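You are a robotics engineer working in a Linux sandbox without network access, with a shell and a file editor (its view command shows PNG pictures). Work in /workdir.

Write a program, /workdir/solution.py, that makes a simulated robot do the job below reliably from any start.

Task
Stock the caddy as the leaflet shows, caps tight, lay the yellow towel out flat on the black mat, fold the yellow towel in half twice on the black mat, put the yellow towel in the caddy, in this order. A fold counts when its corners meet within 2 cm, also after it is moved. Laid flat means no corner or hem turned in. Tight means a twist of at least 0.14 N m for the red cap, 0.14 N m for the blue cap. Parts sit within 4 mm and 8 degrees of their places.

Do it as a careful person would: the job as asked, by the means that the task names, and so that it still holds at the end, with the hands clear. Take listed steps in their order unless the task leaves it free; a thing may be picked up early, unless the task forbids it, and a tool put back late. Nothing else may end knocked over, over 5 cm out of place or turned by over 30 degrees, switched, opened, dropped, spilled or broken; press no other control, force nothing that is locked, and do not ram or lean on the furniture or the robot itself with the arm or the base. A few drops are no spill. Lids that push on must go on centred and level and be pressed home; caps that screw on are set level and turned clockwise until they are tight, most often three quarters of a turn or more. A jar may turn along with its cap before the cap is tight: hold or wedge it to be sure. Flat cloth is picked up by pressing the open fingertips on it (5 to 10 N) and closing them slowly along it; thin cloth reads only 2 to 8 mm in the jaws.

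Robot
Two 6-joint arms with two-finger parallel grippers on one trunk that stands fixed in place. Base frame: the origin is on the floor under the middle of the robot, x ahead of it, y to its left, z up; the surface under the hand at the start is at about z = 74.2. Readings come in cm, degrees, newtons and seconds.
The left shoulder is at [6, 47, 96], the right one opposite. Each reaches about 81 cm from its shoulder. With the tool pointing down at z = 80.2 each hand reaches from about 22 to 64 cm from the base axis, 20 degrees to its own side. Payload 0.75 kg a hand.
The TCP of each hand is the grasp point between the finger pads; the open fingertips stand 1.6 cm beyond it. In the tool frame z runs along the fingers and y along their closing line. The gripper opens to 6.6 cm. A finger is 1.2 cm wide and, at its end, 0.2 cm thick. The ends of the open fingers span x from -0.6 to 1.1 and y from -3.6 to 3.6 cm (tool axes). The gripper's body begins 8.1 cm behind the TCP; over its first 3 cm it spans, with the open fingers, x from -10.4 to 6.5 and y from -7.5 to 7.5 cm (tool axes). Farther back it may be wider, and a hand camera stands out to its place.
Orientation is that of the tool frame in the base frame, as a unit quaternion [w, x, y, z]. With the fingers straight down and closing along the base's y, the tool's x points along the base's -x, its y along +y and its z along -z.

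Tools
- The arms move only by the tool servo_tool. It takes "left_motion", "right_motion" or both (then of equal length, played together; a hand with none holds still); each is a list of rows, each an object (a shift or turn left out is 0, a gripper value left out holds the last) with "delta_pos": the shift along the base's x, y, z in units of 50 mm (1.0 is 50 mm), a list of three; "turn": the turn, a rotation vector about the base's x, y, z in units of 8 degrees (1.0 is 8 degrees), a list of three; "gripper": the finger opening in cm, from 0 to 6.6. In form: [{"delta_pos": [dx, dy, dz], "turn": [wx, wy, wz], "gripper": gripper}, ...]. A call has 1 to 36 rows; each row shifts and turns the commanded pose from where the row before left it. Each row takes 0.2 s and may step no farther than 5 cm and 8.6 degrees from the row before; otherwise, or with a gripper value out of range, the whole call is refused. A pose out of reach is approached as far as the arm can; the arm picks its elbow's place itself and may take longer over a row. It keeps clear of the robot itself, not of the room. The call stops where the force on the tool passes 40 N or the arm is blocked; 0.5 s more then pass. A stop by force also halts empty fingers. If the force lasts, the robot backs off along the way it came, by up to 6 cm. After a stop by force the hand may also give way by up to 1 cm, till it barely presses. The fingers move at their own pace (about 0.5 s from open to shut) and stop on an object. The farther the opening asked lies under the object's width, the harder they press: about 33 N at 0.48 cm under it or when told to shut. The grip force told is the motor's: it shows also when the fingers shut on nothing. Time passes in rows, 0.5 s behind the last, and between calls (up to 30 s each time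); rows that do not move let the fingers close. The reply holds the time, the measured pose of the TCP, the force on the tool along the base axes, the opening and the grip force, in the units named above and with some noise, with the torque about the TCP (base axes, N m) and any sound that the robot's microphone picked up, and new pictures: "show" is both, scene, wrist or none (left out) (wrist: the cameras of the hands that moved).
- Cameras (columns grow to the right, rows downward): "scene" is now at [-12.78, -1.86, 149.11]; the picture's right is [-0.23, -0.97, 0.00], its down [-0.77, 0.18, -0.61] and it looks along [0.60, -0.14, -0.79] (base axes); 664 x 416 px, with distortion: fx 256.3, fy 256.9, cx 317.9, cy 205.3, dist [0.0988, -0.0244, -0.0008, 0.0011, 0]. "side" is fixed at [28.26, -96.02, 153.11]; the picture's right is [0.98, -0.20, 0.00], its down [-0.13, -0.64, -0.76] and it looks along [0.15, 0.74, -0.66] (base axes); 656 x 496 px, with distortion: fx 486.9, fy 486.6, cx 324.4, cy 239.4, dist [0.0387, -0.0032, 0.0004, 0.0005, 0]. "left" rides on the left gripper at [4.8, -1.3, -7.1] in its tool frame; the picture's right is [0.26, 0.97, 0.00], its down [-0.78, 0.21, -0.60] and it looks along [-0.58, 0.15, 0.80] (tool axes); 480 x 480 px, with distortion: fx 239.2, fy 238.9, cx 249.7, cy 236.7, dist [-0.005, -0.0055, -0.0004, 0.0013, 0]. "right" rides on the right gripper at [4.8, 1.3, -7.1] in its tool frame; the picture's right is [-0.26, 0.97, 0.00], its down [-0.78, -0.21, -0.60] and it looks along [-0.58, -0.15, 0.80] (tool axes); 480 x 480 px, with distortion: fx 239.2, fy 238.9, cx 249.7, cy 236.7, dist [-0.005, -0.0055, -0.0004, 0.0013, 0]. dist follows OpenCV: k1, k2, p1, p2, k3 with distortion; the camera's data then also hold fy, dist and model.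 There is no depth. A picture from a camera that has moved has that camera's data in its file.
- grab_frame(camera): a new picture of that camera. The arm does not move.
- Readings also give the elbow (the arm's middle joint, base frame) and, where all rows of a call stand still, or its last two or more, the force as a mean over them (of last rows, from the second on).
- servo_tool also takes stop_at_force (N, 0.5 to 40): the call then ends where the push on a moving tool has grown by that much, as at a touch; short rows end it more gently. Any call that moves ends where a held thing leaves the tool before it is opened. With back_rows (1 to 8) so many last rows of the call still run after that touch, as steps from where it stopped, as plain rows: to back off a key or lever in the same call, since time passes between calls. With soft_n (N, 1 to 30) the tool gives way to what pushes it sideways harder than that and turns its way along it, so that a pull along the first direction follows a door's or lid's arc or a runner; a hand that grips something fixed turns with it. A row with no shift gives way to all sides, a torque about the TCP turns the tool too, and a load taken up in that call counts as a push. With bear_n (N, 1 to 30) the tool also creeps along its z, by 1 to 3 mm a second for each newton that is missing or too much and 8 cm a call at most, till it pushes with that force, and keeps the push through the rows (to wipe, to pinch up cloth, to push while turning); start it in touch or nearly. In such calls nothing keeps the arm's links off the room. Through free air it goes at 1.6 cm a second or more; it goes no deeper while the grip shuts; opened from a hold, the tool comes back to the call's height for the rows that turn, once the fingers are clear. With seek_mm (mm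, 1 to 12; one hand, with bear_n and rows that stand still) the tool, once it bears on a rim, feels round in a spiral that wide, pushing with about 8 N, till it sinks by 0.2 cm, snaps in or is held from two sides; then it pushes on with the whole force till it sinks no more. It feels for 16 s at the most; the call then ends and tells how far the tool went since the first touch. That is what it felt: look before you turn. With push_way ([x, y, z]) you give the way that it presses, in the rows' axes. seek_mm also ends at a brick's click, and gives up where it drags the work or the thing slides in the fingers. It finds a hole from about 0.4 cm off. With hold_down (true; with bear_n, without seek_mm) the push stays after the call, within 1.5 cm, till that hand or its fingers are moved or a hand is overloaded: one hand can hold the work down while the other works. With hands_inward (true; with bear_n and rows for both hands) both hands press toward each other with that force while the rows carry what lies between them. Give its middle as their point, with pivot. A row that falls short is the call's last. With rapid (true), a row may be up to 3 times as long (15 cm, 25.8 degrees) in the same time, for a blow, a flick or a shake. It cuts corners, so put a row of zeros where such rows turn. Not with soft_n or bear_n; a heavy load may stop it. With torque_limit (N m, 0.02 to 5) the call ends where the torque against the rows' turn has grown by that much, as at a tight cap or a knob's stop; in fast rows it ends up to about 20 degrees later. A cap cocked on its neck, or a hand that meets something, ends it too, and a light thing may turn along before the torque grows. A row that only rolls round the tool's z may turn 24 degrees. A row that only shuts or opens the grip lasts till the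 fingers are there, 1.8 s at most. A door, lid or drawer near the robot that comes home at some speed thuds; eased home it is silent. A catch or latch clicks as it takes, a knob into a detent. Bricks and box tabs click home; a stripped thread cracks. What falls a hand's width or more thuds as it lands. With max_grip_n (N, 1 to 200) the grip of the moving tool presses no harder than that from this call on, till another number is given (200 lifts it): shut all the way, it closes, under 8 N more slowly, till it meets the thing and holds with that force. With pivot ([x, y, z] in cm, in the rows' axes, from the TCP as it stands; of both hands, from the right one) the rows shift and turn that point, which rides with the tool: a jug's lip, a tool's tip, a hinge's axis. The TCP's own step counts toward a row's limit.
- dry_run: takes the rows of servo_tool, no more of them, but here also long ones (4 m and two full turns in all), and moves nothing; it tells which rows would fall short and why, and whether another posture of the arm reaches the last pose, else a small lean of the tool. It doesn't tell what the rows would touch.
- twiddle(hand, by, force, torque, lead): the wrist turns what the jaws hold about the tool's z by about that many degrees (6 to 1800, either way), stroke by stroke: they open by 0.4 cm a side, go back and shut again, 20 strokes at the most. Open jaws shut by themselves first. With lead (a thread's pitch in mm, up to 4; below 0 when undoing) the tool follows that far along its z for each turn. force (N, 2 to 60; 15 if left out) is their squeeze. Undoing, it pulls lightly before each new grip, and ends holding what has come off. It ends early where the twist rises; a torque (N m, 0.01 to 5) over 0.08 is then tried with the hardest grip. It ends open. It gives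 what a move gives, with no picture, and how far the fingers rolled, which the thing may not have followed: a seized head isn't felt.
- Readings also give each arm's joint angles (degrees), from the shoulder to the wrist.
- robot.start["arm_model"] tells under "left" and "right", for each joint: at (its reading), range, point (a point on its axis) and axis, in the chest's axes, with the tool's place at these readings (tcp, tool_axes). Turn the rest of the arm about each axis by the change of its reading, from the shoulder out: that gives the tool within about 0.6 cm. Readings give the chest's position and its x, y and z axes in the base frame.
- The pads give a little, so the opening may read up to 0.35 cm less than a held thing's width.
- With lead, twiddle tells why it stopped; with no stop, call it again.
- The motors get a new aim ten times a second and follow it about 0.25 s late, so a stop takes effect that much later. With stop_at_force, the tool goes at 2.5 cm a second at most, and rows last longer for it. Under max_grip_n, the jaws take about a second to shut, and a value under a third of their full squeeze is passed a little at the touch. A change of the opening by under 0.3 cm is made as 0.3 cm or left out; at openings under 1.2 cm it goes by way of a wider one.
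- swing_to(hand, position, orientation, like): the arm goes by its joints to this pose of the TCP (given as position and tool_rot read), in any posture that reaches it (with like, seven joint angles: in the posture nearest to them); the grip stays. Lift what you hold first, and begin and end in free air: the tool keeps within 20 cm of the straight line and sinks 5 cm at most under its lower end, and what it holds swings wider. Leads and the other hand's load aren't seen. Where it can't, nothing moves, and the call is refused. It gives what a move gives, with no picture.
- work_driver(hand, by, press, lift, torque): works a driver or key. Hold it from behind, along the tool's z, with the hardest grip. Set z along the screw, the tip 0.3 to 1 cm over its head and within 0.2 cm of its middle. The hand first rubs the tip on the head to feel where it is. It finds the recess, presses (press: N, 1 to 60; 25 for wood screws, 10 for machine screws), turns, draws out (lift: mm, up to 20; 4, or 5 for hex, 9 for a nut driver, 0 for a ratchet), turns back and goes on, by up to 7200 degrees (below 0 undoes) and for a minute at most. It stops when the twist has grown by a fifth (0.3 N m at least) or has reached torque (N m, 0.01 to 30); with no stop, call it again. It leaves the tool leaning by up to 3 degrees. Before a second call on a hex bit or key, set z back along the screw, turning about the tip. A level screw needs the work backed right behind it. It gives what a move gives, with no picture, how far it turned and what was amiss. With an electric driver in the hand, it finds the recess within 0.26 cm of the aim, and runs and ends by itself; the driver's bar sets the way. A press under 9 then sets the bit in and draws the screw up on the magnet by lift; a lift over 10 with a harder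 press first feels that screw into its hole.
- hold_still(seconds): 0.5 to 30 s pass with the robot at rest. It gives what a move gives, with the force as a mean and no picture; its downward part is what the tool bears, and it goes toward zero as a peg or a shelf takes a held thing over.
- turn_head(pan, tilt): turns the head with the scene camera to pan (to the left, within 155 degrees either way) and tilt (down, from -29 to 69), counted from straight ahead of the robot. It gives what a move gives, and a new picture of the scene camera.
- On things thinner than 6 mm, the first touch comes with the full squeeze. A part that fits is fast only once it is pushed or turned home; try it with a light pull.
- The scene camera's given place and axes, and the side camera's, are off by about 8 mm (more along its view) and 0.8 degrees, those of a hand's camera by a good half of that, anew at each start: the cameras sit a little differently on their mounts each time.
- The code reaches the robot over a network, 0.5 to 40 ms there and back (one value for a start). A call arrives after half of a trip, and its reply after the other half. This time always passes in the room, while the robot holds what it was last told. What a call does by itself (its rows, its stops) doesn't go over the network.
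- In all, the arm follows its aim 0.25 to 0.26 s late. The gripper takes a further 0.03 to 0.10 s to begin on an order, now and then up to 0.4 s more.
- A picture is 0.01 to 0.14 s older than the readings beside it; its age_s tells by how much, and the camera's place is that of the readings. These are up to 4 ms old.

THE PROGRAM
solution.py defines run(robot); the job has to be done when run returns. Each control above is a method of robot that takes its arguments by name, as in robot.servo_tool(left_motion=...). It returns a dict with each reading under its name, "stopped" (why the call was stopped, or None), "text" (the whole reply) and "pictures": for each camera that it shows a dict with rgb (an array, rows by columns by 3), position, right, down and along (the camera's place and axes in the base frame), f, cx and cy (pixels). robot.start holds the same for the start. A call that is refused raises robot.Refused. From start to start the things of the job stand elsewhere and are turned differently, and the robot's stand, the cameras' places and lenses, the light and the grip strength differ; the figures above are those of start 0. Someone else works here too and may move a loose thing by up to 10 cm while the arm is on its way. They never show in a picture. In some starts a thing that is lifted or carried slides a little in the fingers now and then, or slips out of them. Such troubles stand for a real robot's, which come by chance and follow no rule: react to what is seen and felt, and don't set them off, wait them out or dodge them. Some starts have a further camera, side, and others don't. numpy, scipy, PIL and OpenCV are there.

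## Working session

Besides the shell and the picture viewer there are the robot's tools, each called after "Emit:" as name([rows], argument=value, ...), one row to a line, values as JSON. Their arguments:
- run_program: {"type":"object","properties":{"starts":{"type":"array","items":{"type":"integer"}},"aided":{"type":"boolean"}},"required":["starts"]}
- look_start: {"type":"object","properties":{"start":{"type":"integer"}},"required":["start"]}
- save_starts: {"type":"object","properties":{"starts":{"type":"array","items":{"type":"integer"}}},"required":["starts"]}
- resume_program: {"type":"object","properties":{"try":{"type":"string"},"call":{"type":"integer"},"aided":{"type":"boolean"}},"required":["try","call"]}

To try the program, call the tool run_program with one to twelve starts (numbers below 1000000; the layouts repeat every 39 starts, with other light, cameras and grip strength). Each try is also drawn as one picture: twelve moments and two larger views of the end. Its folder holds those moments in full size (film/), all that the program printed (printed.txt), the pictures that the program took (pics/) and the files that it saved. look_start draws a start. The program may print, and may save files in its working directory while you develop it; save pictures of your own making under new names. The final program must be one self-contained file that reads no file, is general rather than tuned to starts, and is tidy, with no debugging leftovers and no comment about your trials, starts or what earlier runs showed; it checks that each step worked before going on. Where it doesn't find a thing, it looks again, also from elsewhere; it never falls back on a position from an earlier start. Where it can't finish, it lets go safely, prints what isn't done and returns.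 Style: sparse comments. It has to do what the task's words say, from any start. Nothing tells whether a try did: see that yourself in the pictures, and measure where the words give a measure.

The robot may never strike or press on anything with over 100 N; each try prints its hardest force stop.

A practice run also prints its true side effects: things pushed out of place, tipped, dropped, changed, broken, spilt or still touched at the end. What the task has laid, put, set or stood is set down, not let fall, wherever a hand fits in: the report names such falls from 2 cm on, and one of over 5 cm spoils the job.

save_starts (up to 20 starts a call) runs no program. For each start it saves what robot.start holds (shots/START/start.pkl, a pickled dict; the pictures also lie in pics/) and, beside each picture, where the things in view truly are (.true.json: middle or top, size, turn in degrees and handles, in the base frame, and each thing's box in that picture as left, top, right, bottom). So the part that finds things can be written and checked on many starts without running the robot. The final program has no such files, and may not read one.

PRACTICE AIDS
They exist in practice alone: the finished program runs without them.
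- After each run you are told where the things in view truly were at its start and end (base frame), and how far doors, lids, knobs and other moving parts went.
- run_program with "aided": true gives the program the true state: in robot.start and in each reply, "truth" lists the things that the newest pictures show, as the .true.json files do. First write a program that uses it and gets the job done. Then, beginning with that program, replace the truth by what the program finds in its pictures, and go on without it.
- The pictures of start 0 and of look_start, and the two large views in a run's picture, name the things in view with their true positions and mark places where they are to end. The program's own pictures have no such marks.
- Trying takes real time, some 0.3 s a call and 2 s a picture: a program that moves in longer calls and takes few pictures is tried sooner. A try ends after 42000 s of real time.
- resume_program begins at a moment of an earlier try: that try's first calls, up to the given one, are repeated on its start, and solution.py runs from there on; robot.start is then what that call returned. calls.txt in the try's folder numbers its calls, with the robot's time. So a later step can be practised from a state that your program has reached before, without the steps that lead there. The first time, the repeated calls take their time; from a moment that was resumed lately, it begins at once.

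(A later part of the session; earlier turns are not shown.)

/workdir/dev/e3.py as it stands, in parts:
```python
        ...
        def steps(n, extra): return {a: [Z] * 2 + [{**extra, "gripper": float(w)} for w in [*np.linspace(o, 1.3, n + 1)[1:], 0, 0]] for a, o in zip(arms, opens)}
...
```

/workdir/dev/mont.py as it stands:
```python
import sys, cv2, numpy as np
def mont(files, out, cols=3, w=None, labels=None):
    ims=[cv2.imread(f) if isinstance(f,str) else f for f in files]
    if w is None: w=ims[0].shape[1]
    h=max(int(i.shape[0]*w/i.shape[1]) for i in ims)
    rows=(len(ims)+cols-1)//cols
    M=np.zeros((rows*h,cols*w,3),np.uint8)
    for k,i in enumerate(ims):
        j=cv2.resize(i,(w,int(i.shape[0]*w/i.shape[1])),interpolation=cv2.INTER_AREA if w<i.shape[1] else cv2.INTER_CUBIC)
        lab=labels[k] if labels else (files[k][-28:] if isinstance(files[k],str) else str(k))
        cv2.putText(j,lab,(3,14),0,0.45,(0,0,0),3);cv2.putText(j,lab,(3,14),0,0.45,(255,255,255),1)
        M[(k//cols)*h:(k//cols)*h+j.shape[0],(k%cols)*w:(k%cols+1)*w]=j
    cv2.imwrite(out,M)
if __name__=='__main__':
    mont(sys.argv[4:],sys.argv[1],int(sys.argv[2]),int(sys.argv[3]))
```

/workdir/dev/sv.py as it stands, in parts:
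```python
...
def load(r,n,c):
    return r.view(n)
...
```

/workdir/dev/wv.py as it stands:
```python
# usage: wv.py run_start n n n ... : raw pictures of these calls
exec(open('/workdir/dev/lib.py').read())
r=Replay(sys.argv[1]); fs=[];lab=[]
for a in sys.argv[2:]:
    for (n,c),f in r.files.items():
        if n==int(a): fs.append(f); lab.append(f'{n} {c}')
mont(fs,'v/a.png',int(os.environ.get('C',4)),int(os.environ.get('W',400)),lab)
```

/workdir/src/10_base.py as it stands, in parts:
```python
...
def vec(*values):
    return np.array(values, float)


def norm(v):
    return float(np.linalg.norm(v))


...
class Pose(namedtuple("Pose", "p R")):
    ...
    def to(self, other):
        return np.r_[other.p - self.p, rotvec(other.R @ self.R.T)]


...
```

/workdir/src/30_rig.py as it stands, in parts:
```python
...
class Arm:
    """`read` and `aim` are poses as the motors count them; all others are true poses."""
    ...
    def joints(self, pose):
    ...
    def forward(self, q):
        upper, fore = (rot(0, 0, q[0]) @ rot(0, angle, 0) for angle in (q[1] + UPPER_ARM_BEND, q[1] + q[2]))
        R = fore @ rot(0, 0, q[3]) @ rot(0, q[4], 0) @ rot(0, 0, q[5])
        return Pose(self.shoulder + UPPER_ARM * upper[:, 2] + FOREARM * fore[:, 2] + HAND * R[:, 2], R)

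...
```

```bash
cd /workdir && cat > dev/capturn.py <<'E'
import pickle,sys,glob,numpy as np
def wrap(a): return (a+180)%360-180
for run in sys.argv[1:]:
    try: L=pickle.load(open(f'/workdir/runs/{run}/log.pkl','rb'))
    except Exception as e: continue
    T={}; out={}
    for col in ('red','blue'):
        ser=[];T={};hand=0;last=None
        for i,e in enumerate(L):
            r=e['reply']
            j=r.get('right_joint angles')
            if j is not None:
                if last is not None and 2<r['right_grip_width']<4.5 and j[-1]>last: hand+=j[-1]-last
                last=j[-1]
            tr=r.get('truth') or []
            for t in tr: T[t['name']]=t
            c,b=T.get(col+' cap'),T.get(col+' sample bottle')
            if tr and c and b and np.hypot(*(np.subtract(c['centre'],b['centre'])[:2]))<.4 and c['centre'][2]-b['centre'][2]<4.6 and c['centre'][2]>80:
                ser.append((i,hand,c['yaw'],b['yaw'],c['centre'][2]-b['centre'][2]+3.5,c['tilt']))
        if not ser: continue
        tot=0;bt=0;steps=[]
        for p,q in zip(ser,ser[1:]):
            dh=q[1]-p[1]; dc=-wrap(q[2]-p[2]); db=-wrap(q[3]-p[3])
            if abs(dc)<3 and abs(db)<3: continue
            dc+=360*round((dh-dc)/360); tot+=dc-db; bt+=db; steps.append(f'{dc:.0f}/{db:.0f}@{q[4]:.1f}')
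        print(run,col,'rel %.0f bottle %.0f z %.1f->%.1f'%(tot,bt,ser[0][4],ser[-1][4]),'phase0 %.0f end %.0f'%((ser[0][2]-ser[0][3])%360,(ser[-1][2]-ser[-1][3])%360),' '.join(steps))
E
python3 dev/capturn.py $(ls runs | grep -E '^(008|009|010)_' | sort -t t -k3 -n) 036_start4 036_start6
```

```text
010_start0 red rel 411 bottle 32 z 8.0->7.6 phase0 67 end 16 148/5@7.8 49/-1@7.8 51/1@7.7 49/3@7.7 48/6@7.6 34/15@7.6 33/1@7.6 31/2@7.6
010_start0 blue rel 279 bottle 52 z 7.9->7.7 phase0 253 end 333 150/-0@7.8 50/-0@7.8 49/-0@7.7 49/20@7.7 33/32@7.7
009_start1 red rel 416 bottle 50 z 8.1->7.6 phase0 175 end 118 150/4@7.8 48/2@7.7 50/1@7.8 50/-0@7.7 50/1@7.6 47/3@7.6 48/31@7.6 5/-0@7.5 7/2@7.6 6/1@7.5 8/9@7.5 -3/-4@7.6
010_start1 red rel 419 bottle 22 z 8.0->7.6 phase0 173 end 113 149/6@7.8 50/-0@7.8 50/1@7.7 50/-0@7.7 50/-0@7.7 49/2@7.6 33/3@7.6 10/10@7.6
010_start1 blue rel 417 bottle 21 z 7.9->7.6 phase0 87 end 30 149/6@7.8 49/2@7.7 51/-0@7.8 50/-0@7.6 50/1@7.6 48/2@7.6 33/3@7.6 8/7@7.6
009_start2 blue rel 564 bottle 90 z 7.9->7.5 phase0 176 end 333 150/4@7.8 49/2@7.8 51/-0@7.7 50/-0@7.7 51/-0@7.6 51/1@7.6 49/1@7.5 5/4@7.6 50/3@7.5 49/33@7.5 49/50@7.5 -7/-7@7.5 8/-1@7.4 8/-0@7.5 8/1@7.5 6/2@7.4 14/2@7.4 6/1@7.5 5/2@7.5 7/1@7.4 6/1@7.5 -11/-10@7.5
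010_start2 red rel 608 bottle 67 z 7.9->7.4 phase0 132 end 244 150/3@7.8 49/2@7.8 50/1@7.7 50/-0@7.7 50/1@7.6 50/3@7.6 50/2@7.6 -4/-5@7.6 49/-0@7.6 49/1@7.5 49/8@7.5 50/29@7.4 33/22@7.4
010_start2 blue rel 360 bottle 21 z 7.9->7.6 phase0 176 end 175 149/3@7.8 50/1@7.8 50/-0@7.7 50/-0@7.7 49/15@7.7 33/2@7.7
009_start3 blue rel 390 bottle 18 z 8.0->7.6 phase0 174 end 141 151/13@7.8 -8/-7@7.8 49/3@7.8 49/1@7.8 49/2@7.7 39/5@7.7 7/-0@7.7 8/-0@7.6 8/-0@7.6 8/1@7.6 8/-0@7.6 8/-0@7.6 8/-0@7.6 8/-0@7.6 7/-0@7.6 9/-0@7.6
010_start3 red rel 370 bottle 72 z 8.0->7.6 phase0 161 end 150 150/10@7.8 48/1@7.8 49/2@7.8 49/2@7.7 44/25@7.7 34/13@7.6 33/2@7.6 32/13@7.6 3/4@7.6
010_start3 blue rel 721 bottle -52 z 7.9->7.3 phase0 158 end 159 150/12@7.8 -3/-3@7.8 50/3@7.7 50/2@7.7 50/1@7.7 50/-0@7.7 49/1@7.6 50/1@7.6 -3/-3@7.6 -44/-45@7.6 49/-0@7.6 50/2@7.5 50/2@7.4 49/2@7.4 49/3@7.4 34/9@7.4 -40/-41@7.4 29/2@7.4
009_start4 red rel 436 bottle 21 z 8.1->7.6 phase0 188 end 111 150/3@7.8 48/3@7.7 50/2@7.7 50/-0@7.7 50/1@7.7 39/3@7.7 7/2@7.6 7/2@7.6 7/-0@7.6 8/1@7.6 7/-0@7.6 7/1@7.6 8/1@7.6 8/-0@7.6 7/1@7.6 4/1@7.6
010_start4 red rel 562 bottle 71 z 7.9->7.5 phase0 190 end 348 149/4@7.8 50/2@7.8 50/1@7.7 50/1@7.7 50/1@7.6 49/3@7.6 51/3@7.6 50/-0@7.5 49/1@7.5 49/20@7.5 33/33@7.5 3/2@7.5
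010_start4 blue rel 708 bottle 30 z 8.0->7.3 phase0 70 end 81 149/6@7.8 48/-0@7.8 50/-0@7.7 50/-0@7.7 49/2@7.7 49/5@7.6 33/3@7.6 32/-0@7.5 33/-0@7.5 33/1@7.5 32/1@7.5 34/1@7.4 33/2@7.4 33/1@7.4 32/2@7.3 33/2@7.3 15/4@7.3
008_start5 red rel 596 bottle 11 z 7.9->7.4 phase0 157 end 283 49/1@7.9 51/1@7.8 51/-0@7.8 49/5@7.8 50/1@7.7 51/1@7.7 49/-0@7.7 50/2@7.6 23/-3@7.6 70/12@7.5 70/-1@7.5 37/1@7.4 7/-9@7.4
009_start5 blue rel 438 bottle 10 z 8.1->7.6 phase0 22 end 298 150/5@7.8 49/4@7.8 50/1@7.7 49/1@7.7 50/-0@7.6 49/1@7.6 49/4@7.6 6/-2@7.5 23/2@7.5 8/1@7.5 8/2@7.6 7/1@7.5 7/1@7.5 6/1@7.5 -60/-10@7.6 -3/-2@7.6
010_start5 red rel 581 bottle 41 z 8.1->7.4 phase0 155 end 294 148/7@7.8 49/1@7.7 50/-0@7.7 49/3@7.7 51/7@7.6 49/1@7.6 49/7@7.5 50/-0@7.5 49/1@7.5 49/13@7.4 33/4@7.4 -4/-3@7.5
010_start5 blue rel 574 bottle 156 z 8.1->7.5 phase0 25 end 170 150/5@7.8 48/2@7.8 50/1@7.7 49/-0@7.7 50/1@7.6 50/-0@7.6 49/1@7.5 45/7@7.5 50/11@7.5 49/26@7.5 100/64@7.5 32/30@7.4 8/8@7.5
010_start6 red rel 412 bottle 81 z 7.9->7.6 phase0 273 end 219 149/8@7.7 47/-0@7.8 48/3@7.7 50/3@7.7 50/6@7.7 50/26@7.6 33/21@7.6 -5/-4@7.6 31/3@7.6 30/4@7.6 8/8@7.6 2/3@7.6
010_start6 blue rel 423 bottle 25 z 8.0->7.6 phase0 351 end 288 149/7@7.7 48/-1@7.8 49/2@7.7 50/2@7.6 49/3@7.6 49/8@7.6 33/5@7.6 5/5@7.6 0/-4@7.6 -8/-5@7.6 -5/-5@7.6 3/3@7.6 26/5@7.6
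009_start7 red rel 518 bottle 109 z 7.9->7.5 phase0 172 end 7 149/5@7.8 49/1@7.8 50/1@7.7 49/1@7.7 50/5@7.6 51/3@7.6 49/5@7.5 -3/-3@7.6 45/5@7.6 46/24@7.5 50/50@7.5 7/-0@7.5 4/1@7.5 4/1@7.5 8/1@7.5 6/1@7.5 6/1@7.5 7/7@7.5
010_start7 red rel 375 bottle 105 z 8.0->7.6 phase0 172 end 159 150/6@7.8 -18/-19@7.8 49/-0@7.8 50/-0@7.8 48/12@7.7 51/27@7.6 50/3@7.6 49/26@7.6 -4/-5@7.6 23/22@7.6 29/30@7.6 3/3@7.6
010_start7 blue rel 343 bottle 89 z 7.9->7.6 phase0 160 end 179 150/6@7.8 48/-0@7.8 49/1@7.7 48/18@7.7 33/30@7.7 34/4@7.7 33/5@7.7 32/20@7.6 5/5@7.7
010_start8 red rel 414 bottle 81 z 7.9->7.6 phase0 230 end 175 151/5@7.8 49/2@7.8 51/1@7.7 49/1@7.7 39/5@7.7 33/6@7.6 33/31@7.7 34/18@7.6 9/9@7.6 -15/-15@7.6 32/5@7.6 30/13@7.6
010_start8 blue rel 317 bottle 44 z 7.9->7.7 phase0 347 end 31 150/3@7.8 50/1@7.8 51/1@7.7 48/5@7.7 32/27@7.7 27/4@7.7 3/3@7.7
010_start9 red rel 357 bottle 39 z 7.9->7.6 phase0 115 end 118 149/5@7.8 47/1@7.8 48/3@7.7 49/9@7.7 33/9@7.7 34/3@7.7 31/4@7.6 5/5@7.7
010_start9 blue rel 428 bottle 55 z 7.9->7.6 phase0 57 end 351 148/3@7.8 50/-1@7.8 50/1@7.7 48/5@7.7 6/-0@7.7 49/2@7.7 50/-0@7.6 49/20@7.6 33/25@7.5
008_start10 red rel 400 bottle 49 z 8.0->7.7 phase0 98 end 57 50/1@8.0 51/-0@7.9 50/30@8.0 50/1@7.9 51/-1@7.8 47/4@7.8 33/3@7.8 10/-0@7.8 59/8@7.8 14/-1@7.7 10/-0@7.7 24/4@7.7
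009_start10 red rel 355 bottle 103 z 7.9->7.6 phase0 144 end 149 149/4@7.8 48/-0@7.8 50/1@7.7 49/3@7.7 48/14@7.7 45/16@7.6 49/43@7.6 6/6@7.7 -9/-9@7.6 5/2@7.6 6/2@7.6 9/3@7.6 7/5@7.6 9/4@7.6 8/2@7.6 6/3@7.6 5/4@7.6 6/6@7.6 7/6@7.6 -45/-12@7.7
010_start10 red rel 395 bottle 34 z 8.1->7.6 phase0 128 end 94 149/5@7.8 50/1@7.8 50/-0@7.7 50/1@7.7 49/-0@7.7 40/15@7.6 33/4@7.6 8/8@7.6
010_start10 blue rel 333 bottle 48 z 8.0->7.7 phase0 82 end 110 149/8@7.8 50/1@7.8 51/-0@7.7 50/-0@7.7 47/6@7.7 34/33@7.7
010_start11 red rel 244 bottle 89 z 8.0->7.7 phase0 225 end 341 150/3@7.8 49/2@7.8 48/7@7.7 50/40@7.7 33/34@7.7 3/3@7.8
010_start11 blue rel 232 bottle 100 z 8.0->7.7 phase0 238 end 6 149/4@7.8 49/3@7.8 48/8@7.7 49/48@7.7 34/34@7.7 3/3@7.7
036_start4 red rel 381 bottle 33 z 8.0->7.6 phase0 189 end 169 150/6@7.8 47/2@7.8 49/-0@7.7 46/4@7.7 48/6@7.6 38/7@7.6 31/3@7.6 5/5@7.6
036_start4 blue rel 231 bottle 50 z 7.9->7.7 phase0 70 end 199 149/5@7.8 47/-0@7.8 46/6@7.7 33/33@7.7 6/6@7.8
036_start6 red rel 202 bottle 76 z 7.9->7.8 phase0 277 end 75 149/7@7.8 46/1@7.8 46/31@7.7 32/32@7.7 5/5@7.8
036_start6 blue rel 205 bottle 12 z 8.0->7.8 phase0 351 end 149 150/7@7.8 43/3@7.8 11/3@7.8 10/5@7.7 6/-3@7.7 -3/-3@7.7
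```

```bash
cd /workdir && for s in 4 3 6; do echo == $s; grep -E '^[0-9]+ (on|twist|regrip|capped|seek) ' runs/010_start$s/notes.txt | sed -e 's/yaw cap/c/; s/bottle/b/; s/\.00//g' | cut -c1-170; done
```

```text
== 4
131 on [0.17 0.08 -0.71] true [0 0.10 7.90] c 146.0 b -44.0 tilt 1.0
133 twist 150 6 0.07 0 0 10 4.05 
139 regrip [-0.06 0.13 0.11] 4.41 true [0 0.10 7.80] c -3.0 b -48.0 tilt 0.0
140 twist 50 15 0 -15 -2 17 4.08 
141 twist 50 15 0.05 -13 -2 15 4.05 
142 twist 50 15 0.10 -14 -4 17 4.05 
143 twist 50 15 0.11 -7 -1 17 4.05 
144 twist 50 15 0.26 -2 -1 18 4.05 
145 twist 50 15 0.12 -4 -2 18 4.05 
152 regrip [-0.24 0.14 0.34] 4.15 true [0 0 7.60] c 57.0 b -59.0 tilt 0.0
153 twist 50 15 0.11 -14 -2 16 4.08 
154 twist 50 15 0.14 -13 -3 16 4.05 
155 twist 50 15 0.28 -6 -2 19 4.05 
156 twist 33 15 0.29 -15 -4 17 4.05 
159 capped [-0.01 -0.05 4.01] [-0.01 0.02] 1 true [0 0 7.50] [0.13 0.01 -3.25] c -123.0 b -112.0 tilt 0.0
194 on [0.21 -0.05 -0.82] true [0.20 0.10 8] c -131.0 b 159.0 tilt 2.0
196 twist 150 6 0.12 1 1 9 4.08 
201 regrip [-0.11 0.15 0.10] 4.40 true [0.10 0 7.90] c 80.0 b 153.0 tilt 1.0
202 twist 50 15 0.03 -11 1 17 4.08 
203 twist 50 15 0.06 -14 1 15 4.05 
204 twist 50 15 0.05 -14 2 16 4.05 
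205 twist 50 15 0.22 -15 1 18 4.05 
206 twist 50 15 0.30 -2 0 18 4.05 
207 twist 33 15 0.23 -1 -1 18 4.05 
212 regrip [-0.29 0.30 0.37] 4.20 true [0 0.10 7.50] c 160.0 b 142.0 tilt 1.0
213 twist 33 15 0.01 -12 0 16 4.08 
214 twist 33 15 0 -14 0 16 4.08 
215 twist 33 15 0.08 -17 0 16 4.05 
216 twist 33 15 0.19 -16 0 18 4.05 
217 twist 33 15 0.12 -17 2 17 4.05 
218 twist 33 15 0.16 -12 1 16 4.05 
219 twist 33 15 0.16 -7 0 18 4.05 
220 twist 33 15 0.24 -3 0 19 4.05 
221 twist 33 15 0.18 -3 -1 18 4.05 
227 regrip [-0.31 0.21 0.22] 3.93 true [0 0.10 7.40] c -136.0 b 131.0 tilt 1.0
228 twist 33 15 0.13 -5 -2 19 4.02 
229 twist 33 15 0.13 -11 -6 15 2.34 
230 twist 33 15 -0.04 -4 0 -2 0 stopped in row 4 (right hand): the held thing left
238 regrip [0.05 0.23 0.11] 3.18 true [-0.40 0.10 7.30] c -153.0 b 125.0 tilt 6.0
== 3
136 on [0.26 0.02 -0.60] true [-0.10 0 7.90] c 128.0 b -32.0 tilt 1.0
138 twist 150 6 0.10 -4 -2 9 4.08 
144 regrip [-0.29 0.46 0.03] 4.41 true [0 0 7.80] c -22.0 b -42.0 tilt 1.0
145 twist 50 15 0.04 -9 0 14 4.08 
146 twist 50 15 0.12 -8 -1 14 4.08 
147 twist 50 15 0.17 -10 -1 16 4.08 
148 twist 50 15 0.53 4 -2 18 4.06 
149 twist 33 15 0.21 2 -2 18 4.06 
150 twist 33 15 0.25 2 -2 17 4.06 
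151 twist 33 15 0.44 -1 -2 19 4.06 
154 capped [-0.04 0.11 4.13] [0.01 -0] 1 true [0 0 7.60] [0.13 0.11 -3.25] c 46.0 b -104.0 tilt 0.0
188 on [0.09 -0.04 -0.46] true [0 0 7.90] c 136.0 b -22.0 tilt 1.0
190 twist 150 6 0.03 -2 -1 9 4.08 
196 regrip [-0.14 0.61 0.05] 4.40 true [0 0 7.80] c -11.0 b -31.0 tilt 0.0
197 twist 50 15 -0.01 -9 2 15 4.08 
198 twist 50 15 0.06 -8 1 17 4.08 
199 twist 50 15 0.08 -10 3 18 4.08 
200 twist 50 15 0.07 3 -2 17 4.08 
201 twist 50 15 0.10 -1 -1 16 4.08 
202 twist 50 15 0.08 2 -1 17 4.08 
209 regrip [-0.38 0.31 0.29] 4.17 true [0 0 7.60] c 97.0 b 9.0 tilt 1.0
210 twist 50 15 0.02 -12 3 15 4.06 
211 twist 50 15 0.11 -11 3 15 4.06 
212 twist 50 15 0.12 -10 2 15 4.06 
213 twist 50 15 0.19 5 -2 16 4.06 
214 twist 50 15 0.29 0 -2 16 4.06 
215 twist 33 15 0.18 3 -2 18 4.06 
221 regrip [-0.48 0.51 0.05] 3.94 true [0 0.10 7.40] c -142.0 b 33.0 tilt 1.0
222 twist 33 15 0.28 -18 3 17 4.08 
225 capped [0.05 0.20 3.81] [-0 -0.03] 0.98 true [0 0 7.30] [0.13 0.09 -3.25] c -171.0 b 30.0 tilt 0.0
== 6
129 on [0.12 0.08 -0.45] true [0 0 7.90] c -149.0 b -62.0 tilt 1.0
131 twist 150 6 0.11 -1 -3 9 4.10 
139 regrip [-0.64 0.26 -0.03] 4.43 true [0 0 7.90] c 62.0 b -70.0 tilt 1.0
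140 twist 50 15 0.11 -11 -2 15 4.08 
141 twist 50 15 0.27 -10 -2 16 4.08 
142 twist 50 15 0.26 2 -2 19 4.08 
143 twist 50 15 0.17 4 -1 18 4.08 
144 twist 50 15 0.28 2 -2 16 4.08 
145 twist 33 15 0.18 0 -1 18 4.08 
152 regrip [-0.26 0.10 0.44] 4.27 true [0.10 0 7.70] c 150.0 b -123.0 tilt 1.0
153 twist 33 15 0 -13 -2 15 4.08 
154 twist 33 15 0.38 -12 -4 17 4.08 
157 capped [0 0.13 4.10] [-0 -0.01] 0.95 true [0 0 7.60] [0.13 0.01 -3.25] c 81.0 b -137.0 tilt 0.0
191 on [0.12 0.02 -0.57] true [0 0 7.90] c -173.0 b -163.0 tilt 0.0
193 twist 150 6 0.09 1 0 10 4.10 
201 regrip [-0.52 0.32 0.05] 4.49 true [0 0 7.80] c 36.0 b -172.0 tilt 0.0
202 twist 50 15 -0.01 -11 0 15 4.08 
203 twist 50 15 0.18 -11 1 14 4.08 
204 twist 50 15 0.21 -1 -2 16 4.08 
205 twist 50 15 0.20 1 -2 19 4.08 
206 twist 50 15 0.29 0 -2 17 4.08 
207 twist 33 15 0.19 -4 -2 18 4.08 
213 regrip [0.14 -0.15 -0.01] 3.82 true [-0.10 0.10 7.60] c 112.0 b 163.0 tilt 2.0
214 twist 33 15 0.26 -10 -3 17 3.15 
215 twist 33 15 -0.05 9 -3 0 0 stopped in row 5 (right hand): the held thing left
223 regrip [0.01 0.18 0.06] 2.80 true [-0.50 -0.10 7.60] c 92.0 b 166.0 tilt 6.0
```

```bash
cd /workdir && ls start0 start0/pics shots/0 shots/0/pics runs/036_start20 runs/036_start20/film; cat shots/0/pics/*scene*.true.json | head -c 2500; python3 - <<'E'
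import pickle,glob,collections
c=collections.Counter()
for f in glob.glob('/workdir/runs/0[013]*_start*/log.pkl'):
    if not any(k in f for k in ('/008','/009','/010','/036')): continue
    for e in pickle.load(open(f,'rb')):
        r=e['reply']
        for k in r:
            if 'sound' in k or 'mic' in k or 'heard' in k: c[(k,str(r[k])[:60])]+=1
        for l in r.get('text','').split('\n'):
            if any(w in l for w in ('click','crack','thud','sound','heard')): c[l[:100]]+=1
print(c.most_common(20))
E
```

```text
runs/036_start20:
calls.txt
film
film.png
log.pkl
notes.txt
pics
printed.txt
solution.py

runs/036_start20/film:
00_0s.png
01_28s.png
02_82s.png
03_125s.png
04_206s.png
05_262s.png
06_344s.png
07_419s.png
08_460s.png
09_502s.png
10_536s.png
11_575s.png

shots/0:
pics
start.pkl

shots/0/pics:
000_left.json
000_left.png
000_left.true.json
000_right.json
000_right.png
000_right.true.json
000_scene.json
000_scene.png
000_scene.true.json
000_side.json
000_side.png
000_side.true.json

start0:
pics

start0/pics:
000_left.json
000_left.png
000_right.json
000_right.png
000_scene.json
000_scene.png
000_side.json
000_side.png
{"time_s": 0.0, "things": [{"name": "red sample bottle", "centre": [42.7, 34.9, 78.3], "size": [4.8, 4.8, 8.6], "yaw": 135.0, "tilt": 0, "foot_top_z": [74.0, 82.6], "box": [153, 217, 180, 243]}, {"name": "blue sample bottle", "centre": [41.1, 21.8, 78.3], "size": [4.8, 4.8, 8.6], "yaw": -28.0, "tilt": 0, "foot_top_z": [74.0, 82.6], "box": [199, 213, 221, 239]}, {"name": "red cap", "centre": [26.6, 22.5, 74.8], "size": [4.2, 4.2, 1.6], "yaw": 170.0, "tilt": 0, "foot_top_z": [74.0, 75.6], "box": [201, 264, 218, 279]}, {"name": "blue cap", "centre": [32.8, 34.2, 74.8], "size": [4.2, 4.2, 1.6], "yaw": -126.0, "tilt": 0, "foot_top_z": [74.0, 75.6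], "box": [161, 254, 179, 270]}, {"name": "yellow towel", "centre": [53.1, 29.8, 76.1], "corners": [[47.2, 19.0, 74.1], [60.9, 27.5, 74.7], [55.8, 44.0, 74.1], [52.6, 42.9, 75.6]], "top_z": 80.7, "own_corners": [[47.7, 30.5, 74.1], [47.2, 19.0, 74.1], [52.9, 20.0, 75.8], [55.8, 44.0, 74.1]], "lies_open": 0.2, "box": [147, 190, 222, 222]}, {"name": "black mat", "top": [44.5, -8.0, 74.2], "size": [44.0, 42.0], "yaw": -90.0}, {"name": "caddy", "top": [38.0, -44.5, 74.4], "size": [21.6, 21.6], "yaw": -90.0}]}[]
```

View /workdir/runs/036_start20/film.png

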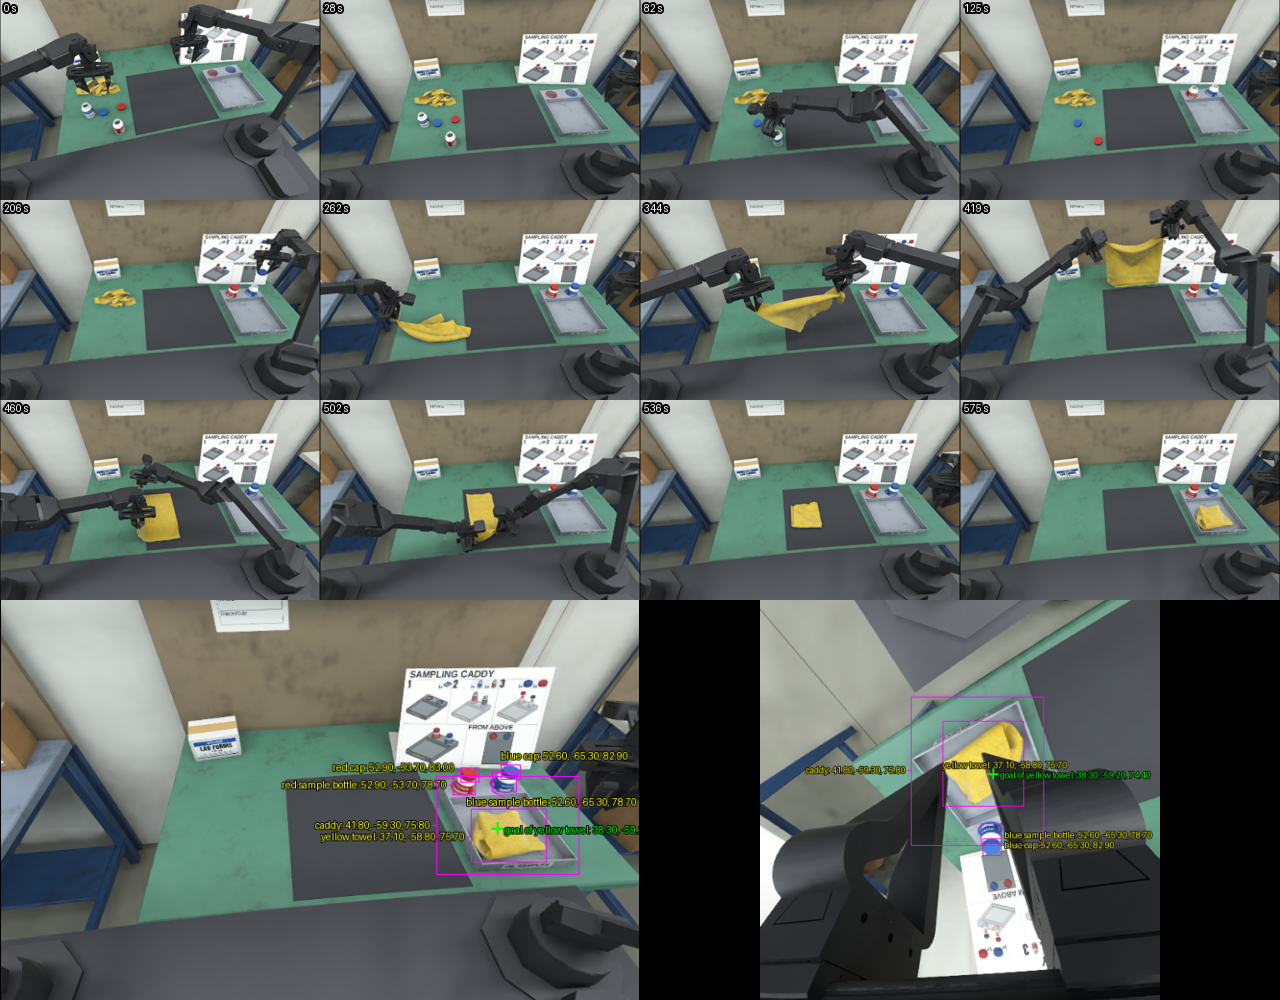

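```bash
cd /workdir && cat dev/lib.py | head -60; cat > dev/stiff.py <<'E'
exec(open('/workdir/dev/lib.py').read())
import pickle
def jac(arm,q):
    p=arm.forward(q); J=[]
    for k in range(6):
        d=np.zeros(6); d[k]=1e-3
        t=p.to(arm.forward(q+d))/1e-3
        J.append(np.r_[t[:3]/100*180/math.pi,t[3:]])
    return np.array(J).T
for s in (4,6,12,13,14,20,21):
    L=pickle.load(open(f'/workdir/runs/036_start{s}/log.pkl','rb'))
    arm=Arm('right',-1); D=[];T=[]
    for e in L[:200]:
        r=e['reply']
        if 'aim' not in e or e['call']!='servo_tool' or 'bear_n' in e['args'] or r['stopped'] or 'right_motion' not in e['args']: continue
        w,x,y,z=r['right_tool_rot']; read=Pose(vec(*r['right_position']),Rotation.from_quat([x,y,z,w]).as_matrix())
        if read.p[2]<86 and read.p[1]<-30: continue
        q=arm.joints(read); aim=Pose(*e['aim']['right'])
        D.append(arm.joints(aim)-q); T.append(jac(arm,q).T@np.r_[r['right_ft_force'],r['right_torque']])
        if s==20 and len(D)<25: print(D[-1],T[-1])
    D=np.array(D);T=np.array(T)
    print(s,len(D),'K',np.array([np.polyfit(D[:,k],T[:,k],1)[0] for k in range(6)]),'corr',np.array([np.corrcoef(D[:,k],T[:,k])[0,1] for k in range(6)]),'|T|',np.percentile(abs(T),75,axis=0))
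E
python3 dev/stiff.py
```

```text
import sys, glob, pickle, json, os
sys.path.insert(0,'/workdir/dev')
from mont import mont
for _f in sorted(glob.glob('/workdir/src/[1-8]*.py')):
    exec(compile(open(_f).read(),_f,'exec'))
np.set_printoptions(suppress=True,precision=2,linewidth=200)
def rawpose(p): return Pose(np.array(p['position'],float),Rotation.from_matrix(np.column_stack([p['right'],p['down'],p['along']])).as_matrix())
def rawview(p): return View(p,rawpose(p),colour_cast(p['rgb']))
def shot(s): return pickle.load(open(f'/workdir/shots/{s}/start.pkl','rb'))
def truths(s,c='scene'): return {t['name']:t for t in json.load(open(f'/workdir/shots/{s}/pics/000_{c}.true.json'))['things']}
def show(v): return np.ascontiguousarray(np.clip(v.rgb[...,::-1],0,255).astype(np.uint8))
def dots(im,px,col=(0,255,255),r=1):
    for a in np.asarray(px).reshape(-1,2):
        if abs(a).max()<5000: cv2.circle(im,(int(a[0]*16),int(a[1]*16)),r*12,col,-1,cv2.LINE_AA,4)
    return im
_run_=None
def run(robot): pass
exec(compile(open('/workdir/dev/foot.py').read(),'foot','exec'))
ECHO=True
class Replay:
    Refused=RuntimeError
    def __init__(self,name,quiet=True):
        global ECHO
        self.dir=f'/workdir/runs/{name}'; self.log=pickle.load(open(self.dir+'/log.pkl','rb')); self.n=0
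        self.files={}
        for c in('left','right','scene','side'):
            ns=[n for n,e in enumerate(self.log) if c in e['reply']['pictures']]; fs=sorted(glob.glob(f'{self.dir}/pics/*_{c}.png'),key=lambda f:int(os.path.basename(f).split('_')[0]))
            assert len(ns)==len(fs),(c,len(ns),len(fs))
            for n,f in zip(ns,fs): self.files[n,c]=f
        self.start=self.reply(0); TRUTH.clear(); LOG.append({})
        self.rig=Rig(self); ECHO=not quiet
        f=self.dir+'/cal.pkl'
        if os.path.exists(f):
            d=pickle.load(open(f,'rb')); self.mat=Pose(*d['mat']); self.rig.scene_error,self.rig.scene_cast=d['scene']
            for a in self.rig.arms: a.offsets,m,a.cast=d[a.name]; a.mount=Pose(*m)
        else:
            self.mat=self.rig.calibrate(); d={'mat':tuple(self.mat),'scene':(self.rig.scene_error,self.rig.scene_cast)}
            for a in self.rig.arms: d[a.name]=(a.offsets,tuple(a.mount),a.cast)
            pickle.dump(d,open(f,'wb'))
        ECHO=True
    def reply(self,n):
        r=dict(self.log[n]['reply']); r['pictures']={c:{**p,'rgb':np.ascontiguousarray(cv2.imread(self.files[n,c])[...,::-1])} for c,p in r['pictures'].items()}
        for t in r.get('truth') or []: TRUTH[t['name']]=t
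        return r
    def __getattr__(self,name):
        def call(**k):
            self.n+=1; LOG.append({}); return self.reply(self.n)
        return call
    def seek(self,n):
        """state just before call n"""
        k=n-1
        while 'left_position' not in self.log[k]['reply']: k-=1
        self.rig.note(self.log[k]['reply']); self.n=n-1
        for e in self.log[:n]:
            for t in e['reply'].get('truth') or []: TRUTH[t['name']]=t
    def view(self,n):
        self.seek(n); c=next(iter(self.log[n]['reply']['pictures']))
        return self.rig.overview() if c=='scene' else self.rig.look(getattr(self.rig,c))
    def grabs(self,cam=None): return [n for n,e in enumerate(self.log) if e['call']=='grab_frame' and cam in(None,e['args']['camera'])]
def draw(v,edges,col=(0,255,255),im=None):
4 45 K [-0.02 -1.08 -1.57  0.04  0.04 -0.03] corr [-0.02 -0.59 -0.53  0.12  0.02 -0.29] |T| [0.31 1.95 2.35 0.12 1.44 0.03]
6 49 K [-0.3  -0.52 -1.76 -0.21 -0.13 -0.03] corr [-0.27 -0.27 -0.55 -0.37 -0.06 -0.3 ] |T| [0.34 1.85 3.16 0.13 2.2  0.03]
12 43 K [ 0.05 -1.2  -1.21 -0.17 -0.44 -0.01] corr [ 0.05 -0.61 -0.39 -0.31 -0.18 -0.06] |T| [0.32 1.59 2.12 0.15 1.52 0.03]
13 44 K [-0.09 -0.59 -1.86  0.    0.27  0.  ] corr [-0.11 -0.19 -0.64  0.01  0.1   0.04] |T| [0.24 1.24 2.57 0.14 1.72 0.04]
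14 46 K [ 0.13 -1.46 -1.06 -0.1  -0.46 -0.01] corr [ 0.15 -0.68 -0.36 -0.22 -0.3  -0.14] |T| [0.26 1.87 2.31 0.14 1.46 0.03]
[-0.18 -0.1   0.74 -0.35 -0.27 -0.02] [ 0.08 -0.3  -2.12  0.09 -1.1  -0.01]
[-0.16  0.39 -0.2  -0.21 -0.04 -0.21] [0.3  0.61 2.4  0.19 1.12 0.01]
[ 0.35  0.55 -0.03 -0.46 -0.07  0.36] [-0.31 -0.79 -0.5  -0.28  0.27 -0.04]
[ 0.02  0.31  0.34 -0.15 -0.23  0.39] [ 0.06 -1.08 -1.09  0.11  0.01  0.05]
[ 0.52 -0.42 -0.33 -0.24 -0.04  0.45] [-0.01  0.65  0.78  0.04 -0.53  0.02]
[ 0.25 -0.71  1.21 -0.15 -0.37 -0.05] [ 0.07 -1.63 -1.32  0.06 -0.35  0.03]
[ 0.23  0.43 -1.67 -0.08  0.69  0.28] [-0.18  1.97  4.09  0.09  3.4   0.02]
[ 0.3   0.34 -0.9  -0.03  0.52  0.16] [-0.11 -1.94 -1.38 -0.03 -0.32 -0.03]
[ 0.15  0.75 -1.65  0.33  0.8  -0.08] [-0.25 -1.62 -1.08 -0.06 -0.19  0.03]
[ 0.18  0.8  -2.01  0.31  1.28 -0.07] [ 0.08 -5.85 -5.15 -0.26 -2.17  0.03]
[-0.02 -1.16 -2.31  0.25  1.43  0.17] [ 0.08  2.61  0.69  0.02 -0.8   0.02]
[ 0.19  0.45 -0.57  0.1   0.31  0.06] [-0.14 -1.15 -0.61 -0.06  0.21 -0.01]
[ 0.09  0.38 -0.36  0.06  0.07  0.  ] [ 0.03 -1.66 -1.15  0.    0.01  0.03]
[-0.64 -0.33  0.36  0.09  0.12 -0.68] [ 0.22 -0.25 -2.04  0.14 -1.18  0.01]
[ 0.11  0.22 -0.8   0.07  0.54  0.21] [-0.32 -1.96 -1.32 -0.16 -0.05 -0.02]
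[ 0.03  0.03 -1.22  0.12  0.61  0.35] [-0.15  1.41  3.58  0.07  2.73 -0.03]
[ 0.02  0.37 -0.91  0.14  0.48  0.18] [-0.26 -2.27 -1.45 -0.18 -0.15 -0.03]
[-0.01  0.22 -0.8   0.21  0.11  0.05] [ 0.27 -0.74  0.42  0.02  0.86 -0.02]
[ 0.04  0.28 -0.93  0.01  0.32  0.16] [ 0.14 -3.64 -2.85 -0.21 -0.73 -0.  ]
[-0.04 -1.93 -0.57  0.18 -0.03  0.15] [-0.48  2.33  0.6  -0.07 -0.69  0.01]
[-0.29  0.38 -0.74  0.14  0.05 -0.3 ] [-0.34 -1.59 -1.41 -0.26 -0.26 -0.06]
[-0.31  0.15 -0.21  0.05 -0.11 -0.35] [ 0.19 -1.65 -1.07 -0.04  0.04 -0.02]
[ 0.15 -0.48  0.78 -0.12 -0.16  0.33] [ 0.13 -0.1  -1.67 -0.03 -1.14 -0.03]
[ 0.04  0.27 -0.38  0.02 -0.06  0.06] [-0.2  -1.85 -1.26 -0.15 -0.11  0.  ]
20 48 K [-0.2  -1.08 -1.13 -0.1   0.19 -0.01] corr [-0.2  -0.55 -0.39 -0.16  0.06 -0.06] |T| [0.26 1.72 2.4  0.14 1.6  0.03]
21 41 K [-0.16 -1.2  -1.58  0.03 -0.1  -0.02] corr [-0.18 -0.55 -0.46  0.07 -0.04 -0.18] |T| [0.25 1.77 2.34 0.13 1.81 0.04]
```

```bash
cd /workdir && python3 - <<'E'
import pickle
L=pickle.load(open('/workdir/runs/036_start13/log.pkl','rb'))
for i in range(27,39):
    e=L[i]; r=e['reply']
    b=[t for t in r.get('truth') or [] if t['name']=='red sample bottle']
    print(i,e['call'],r.get('clock'),r.get('left_position'),r.get('left_tool_rot'),r.get('left_grip_width'),r.get('left_ft_force'),r.get('right_position'),[(t['centre'],t['tilt']) for t in b], [l for l in r['text'].split('\n') if 'ound' in l])
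E
python3 dev/wv.py 036_start13 29 36 38 2>&1 | tail -3
```

```text
27 grab_frame None None None None None None [([40.3, 16.1, 79.8], 2)] []
28 servo_tool 41.0 [28.36, 0.29, 82.53] [-0.026, 0.522, 0.853, -0.009] 4.67 [-0.2, -0.2, 3.0] [22.06, -53.96, 106.18] [([27.9, -0.4, 81.4], 1)] []
29 grab_frame None None None None None None [([27.9, -0.4, 81.4], 1)] []
30 servo_tool 42.1 [28.52, 0.08, 80.54] [-0.023, 0.521, 0.853, -0.011] 4.67 [1.0, -2.7, 3.4] [22.06, -53.96, 106.18] [([28.1, -0.6, 79.4], 1)] []
31 servo_tool 42.9 [28.46, 0.24, 79.65] [-0.026, 0.518, 0.855, -0.009] 4.67 [-1.1, 0.9, 6.4] [22.06, -53.96, 106.19] [([28.0, -0.5, 78.5], 1)] []
32 servo_tool 44.0 [28.42, 0.31, 79.38] [-0.025, 0.516, 0.856, -0.009] 6.6 [1.0, -2.0, 2.5] [22.06, -53.96, 106.19] [([28.0, -0.5, 78.5], 0)] []
33 servo_tool 45.3 [28.19, 0.61, 86.07] [-0.04, 0.518, 0.854, 0.0] 6.6 [0.6, 0.0, -5.4] [22.05, -53.96, 106.2] [([28.0, -0.5, 78.5], 0)] []
34 servo_tool 49.2 [22.09, 52.86, 106.37] [-0.013, -0.128, 0.991, -0.028] 6.6 [-3.9, -2.2, -5.4] [22.05, -53.97, 106.21] [([28.0, -0.5, 78.5], 0)] []
35 servo_tool 52.8 [22.08, 52.88, 106.44] [-0.012, -0.128, 0.991, -0.028] 6.6 [-2.8, -1.8, -4.9] [28.08, -3.58, 88.74] [([28.2, -6.4, 78.7], 5)] []
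36 grab_frame None None None None None None [([28.2, -7.1, 78.8], 11)] []
37 servo_tool 53.9 [22.08, 52.89, 106.46] [-0.012, -0.128, 0.991, -0.028] 6.6 [-2.5, -1.2, -3.6] [28.57, -2.91, 85.48] [([28.5, -12.7, 76.6], 90)] []
38 grab_frame None None None None None None [([28.5, -12.7, 76.6], 90)] []
```

```bash
cd /workdir && cat > dev/moved.py <<'E'
import pickle,sys,numpy as np
for run in sys.argv[1:]:
    try: L=pickle.load(open(f'/workdir/runs/{run}/log.pkl','rb'))
    except Exception: continue
    T={};H={};t=0;W={};held={}
    for i,e in enumerate(L):
        r=e['reply']
        for a in('left','right'):
            if r.get(a+'_position') is not None: H[a]=np.array(r[a+'_position']);W[a]=r[a+'_grip_width']; t=r['clock']
        for n,(j,o) in T.items():
            c=np.array(o.get('centre',o.get('top')))
            rad=25 if 'towel' in n else 6
            if any(np.linalg.norm(H[a]-c)<rad and W[a]<5.5 for a in H): held[n]=i
        for o in r.get('truth') or []:
            n=o['name']; c=np.array(o.get('centre',o.get('top')))
            if n=='caddy' and 'top' not in o: continue
            if n in T:
                j,p=T[n]; c0=np.array(p.get('centre',p.get('top')))
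                if np.linalg.norm(c-c0)>1.0 and held.get(n,-1)<j and c0[2]<79.1 and c[2]<79.1: print(run,n,'calls',j,i,'t',t,c0,'->',c,'tilt',o.get('tilt'),'hands',H['left'].round(),H['right'].round())
            T[n]=(i,o)
E
python3 dev/moved.py $(ls runs | grep -E '^(00[6-9]|010|036)_') | cut -c1-200
```

```text
008_start7 red cap calls 55 56 t 73.0 [49.2 35.  74.8] -> [49.1 30.1 74.8] tilt 0 hands [47. 36. 82.] [ 23. -54. 106.]
008_start7 red cap calls 57 58 t 74.2 [49.1 29.9 74.8] -> [49.  25.4 74.8] tilt 0 hands [49. 33. 78.] [ 23. -54. 106.]
010_start11 blue sample bottle calls 60 61 t 77.5 [28.6 25.9 78.3] -> [29.8 33.8 78.3] tilt 0 hands [29. 26. 85.] [ 23. -53. 106.]
010_start3 blue sample bottle calls 75 76 t 99.0 [28.5 -0.1 78.5] -> [32.  -4.7 78.7] tilt 6 hands [ 22.  54. 106.] [27. -1. 89.]
010_start3 blue sample bottle calls 77 78 t 100.6 [32.4 -5.2 78.8] -> [34.5 -8.  78.5] tilt 0 hands [ 22.  54. 106.] [31. -5. 89.]
010_start4 blue sample bottle calls 231 232 t 315.1 [ 53.3 -49.5  78.7] -> [ 52.3 -49.3  78.9] tilt 6 hands [ 22.  54. 106.] [ 53. -53.  83.]
010_start4 red sample bottle calls 237 238 t 319.4 [ 52.2 -37.8  78.7] -> [ 50.5 -37.7  78.7] tilt 0 hands [ 22.  54. 106.] [ 52. -51.  81.]
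010_start4 caddy calls 237 238 t 319.4 [ 37.8 -43.8  74.4] -> [ 35.9 -43.   74.4] tilt None hands [ 22.  54. 106.] [ 52. -51.  81.]
010_start6 red sample bottle calls 222 223 t 285.6 [ 52.7 -38.6  78.7] -> [ 51.4 -39.6  78.7] tilt 0 hands [ 24.  53. 106.] [ 53. -54.  82.]
010_start6 caddy calls 222 223 t 285.6 [ 38.1 -44.4  74.4] -> [ 36.5 -44.8  74.4] tilt None hands [ 24.  53. 106.] [ 53. -54.  82.]
010_start8 blue sample bottle calls 43 44 t 57.5 [35.2  7.9 78.3] -> [42.2  2.5 78.3] tilt 0 hands [36.  7. 85.] [ 21. -54. 106.]
036_start12 red cap calls 101 102 t 128.7 [26.9 14.1 74.8] -> [29.   9.  74.8] tilt 0 hands [27. 14. 78.] [ 23. -54. 106.]
036_start13 red sample bottle calls 34 35 t 52.8 [28.  -0.5 78.5] -> [28.2 -6.4 78.7] tilt 5 hands [ 22.  53. 106.] [28. -4. 89.]
036_start13 red sample bottle calls 36 37 t 53.9 [28.2 -7.1 78.8] -> [ 28.5 -12.7  76.6] tilt 90 hands [ 22.  53. 106.] [29. -3. 85.]
036_start19 red sample bottle calls 18 19 t 33.3 [40.4 22.6 78.3] -> [39.1 27.6 78.3] tilt 0 hands [39. 25. 89.] [ 22. -54. 106.]
036_start19 red sample bottle calls 198 199 t 257.2 [ 52.8 -38.6  78.7] -> [ 54.2 -38.4  78.7] tilt 0 hands [ 22.  54. 106.] [ 53. -50.  83.]
036_start19 caddy calls 198 199 t 257.2 [ 38.2 -44.3  74.4] -> [ 39.3 -43.   74.4] tilt None hands [ 22.  54. 106.] [ 53. -50.  83.]
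036_start21 red cap calls 117 118 t 154.1 [28.9  0.3 75. ] -> [31.4  6.2 75. ] tilt 0 hands [ 22.  54. 106.] [29. -0. 78.]
036_start21 caddy calls 148 149 t 193.9 [ 38.1 -44.3  74.4] -> [ 39.  -43.2  74.4] tilt None hands [ 22.  54. 106.] [ 53. -40.  83.]
036_start6 red sample bottle calls 34 35 t 53.0 [28.6 -0.2 78.5] -> [29.5 -5.1 78.6] tilt 1 hands [ 23.  53. 106.] [27. -2. 88.]
036_start6 red sample bottle calls 199 200 t 252.6 [ 52.6 -38.7  78.7] -> [ 54.1 -38.5  78.7] tilt 0 hands [ 23.  54. 106.] [ 53. -51.  83.]
036_start6 caddy calls 199 200 t 252.6 [ 38.1 -44.5  74.4] -> [ 39.6 -44.4  74.4] tilt None hands [ 23.  54. 106.] [ 53. -51.  83.]
036_start6 red sample bottle calls 200 201 t 254.5 [ 54.1 -38.5  78.7] -> [ 55.2 -38.5  78.7] tilt 0 hands [ 23.  54. 106.] [ 53. -50.  82.]
036_start6 caddy calls 200 201 t 254.5 [ 39.6 -44.4  74.4] -> [ 40.8 -44.5  74.4] tilt None hands [ 23.  54. 106.] [ 53. -50.  82.]
036_start6 red sample bottle calls 202 203 t 257.9 [ 55.2 -38.5  78.7] -> [ 53.9 -35.5  78.8] tilt 1 hands [ 23.  54. 106.] [ 53. -52.  84.]
036_start6 caddy calls 202 203 t 257.9 [ 40.8 -44.5  74.4] -> [ 39.4 -41.3  74.5] tilt None hands [ 23.  54. 106.] [ 53. -52.  84.]
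```

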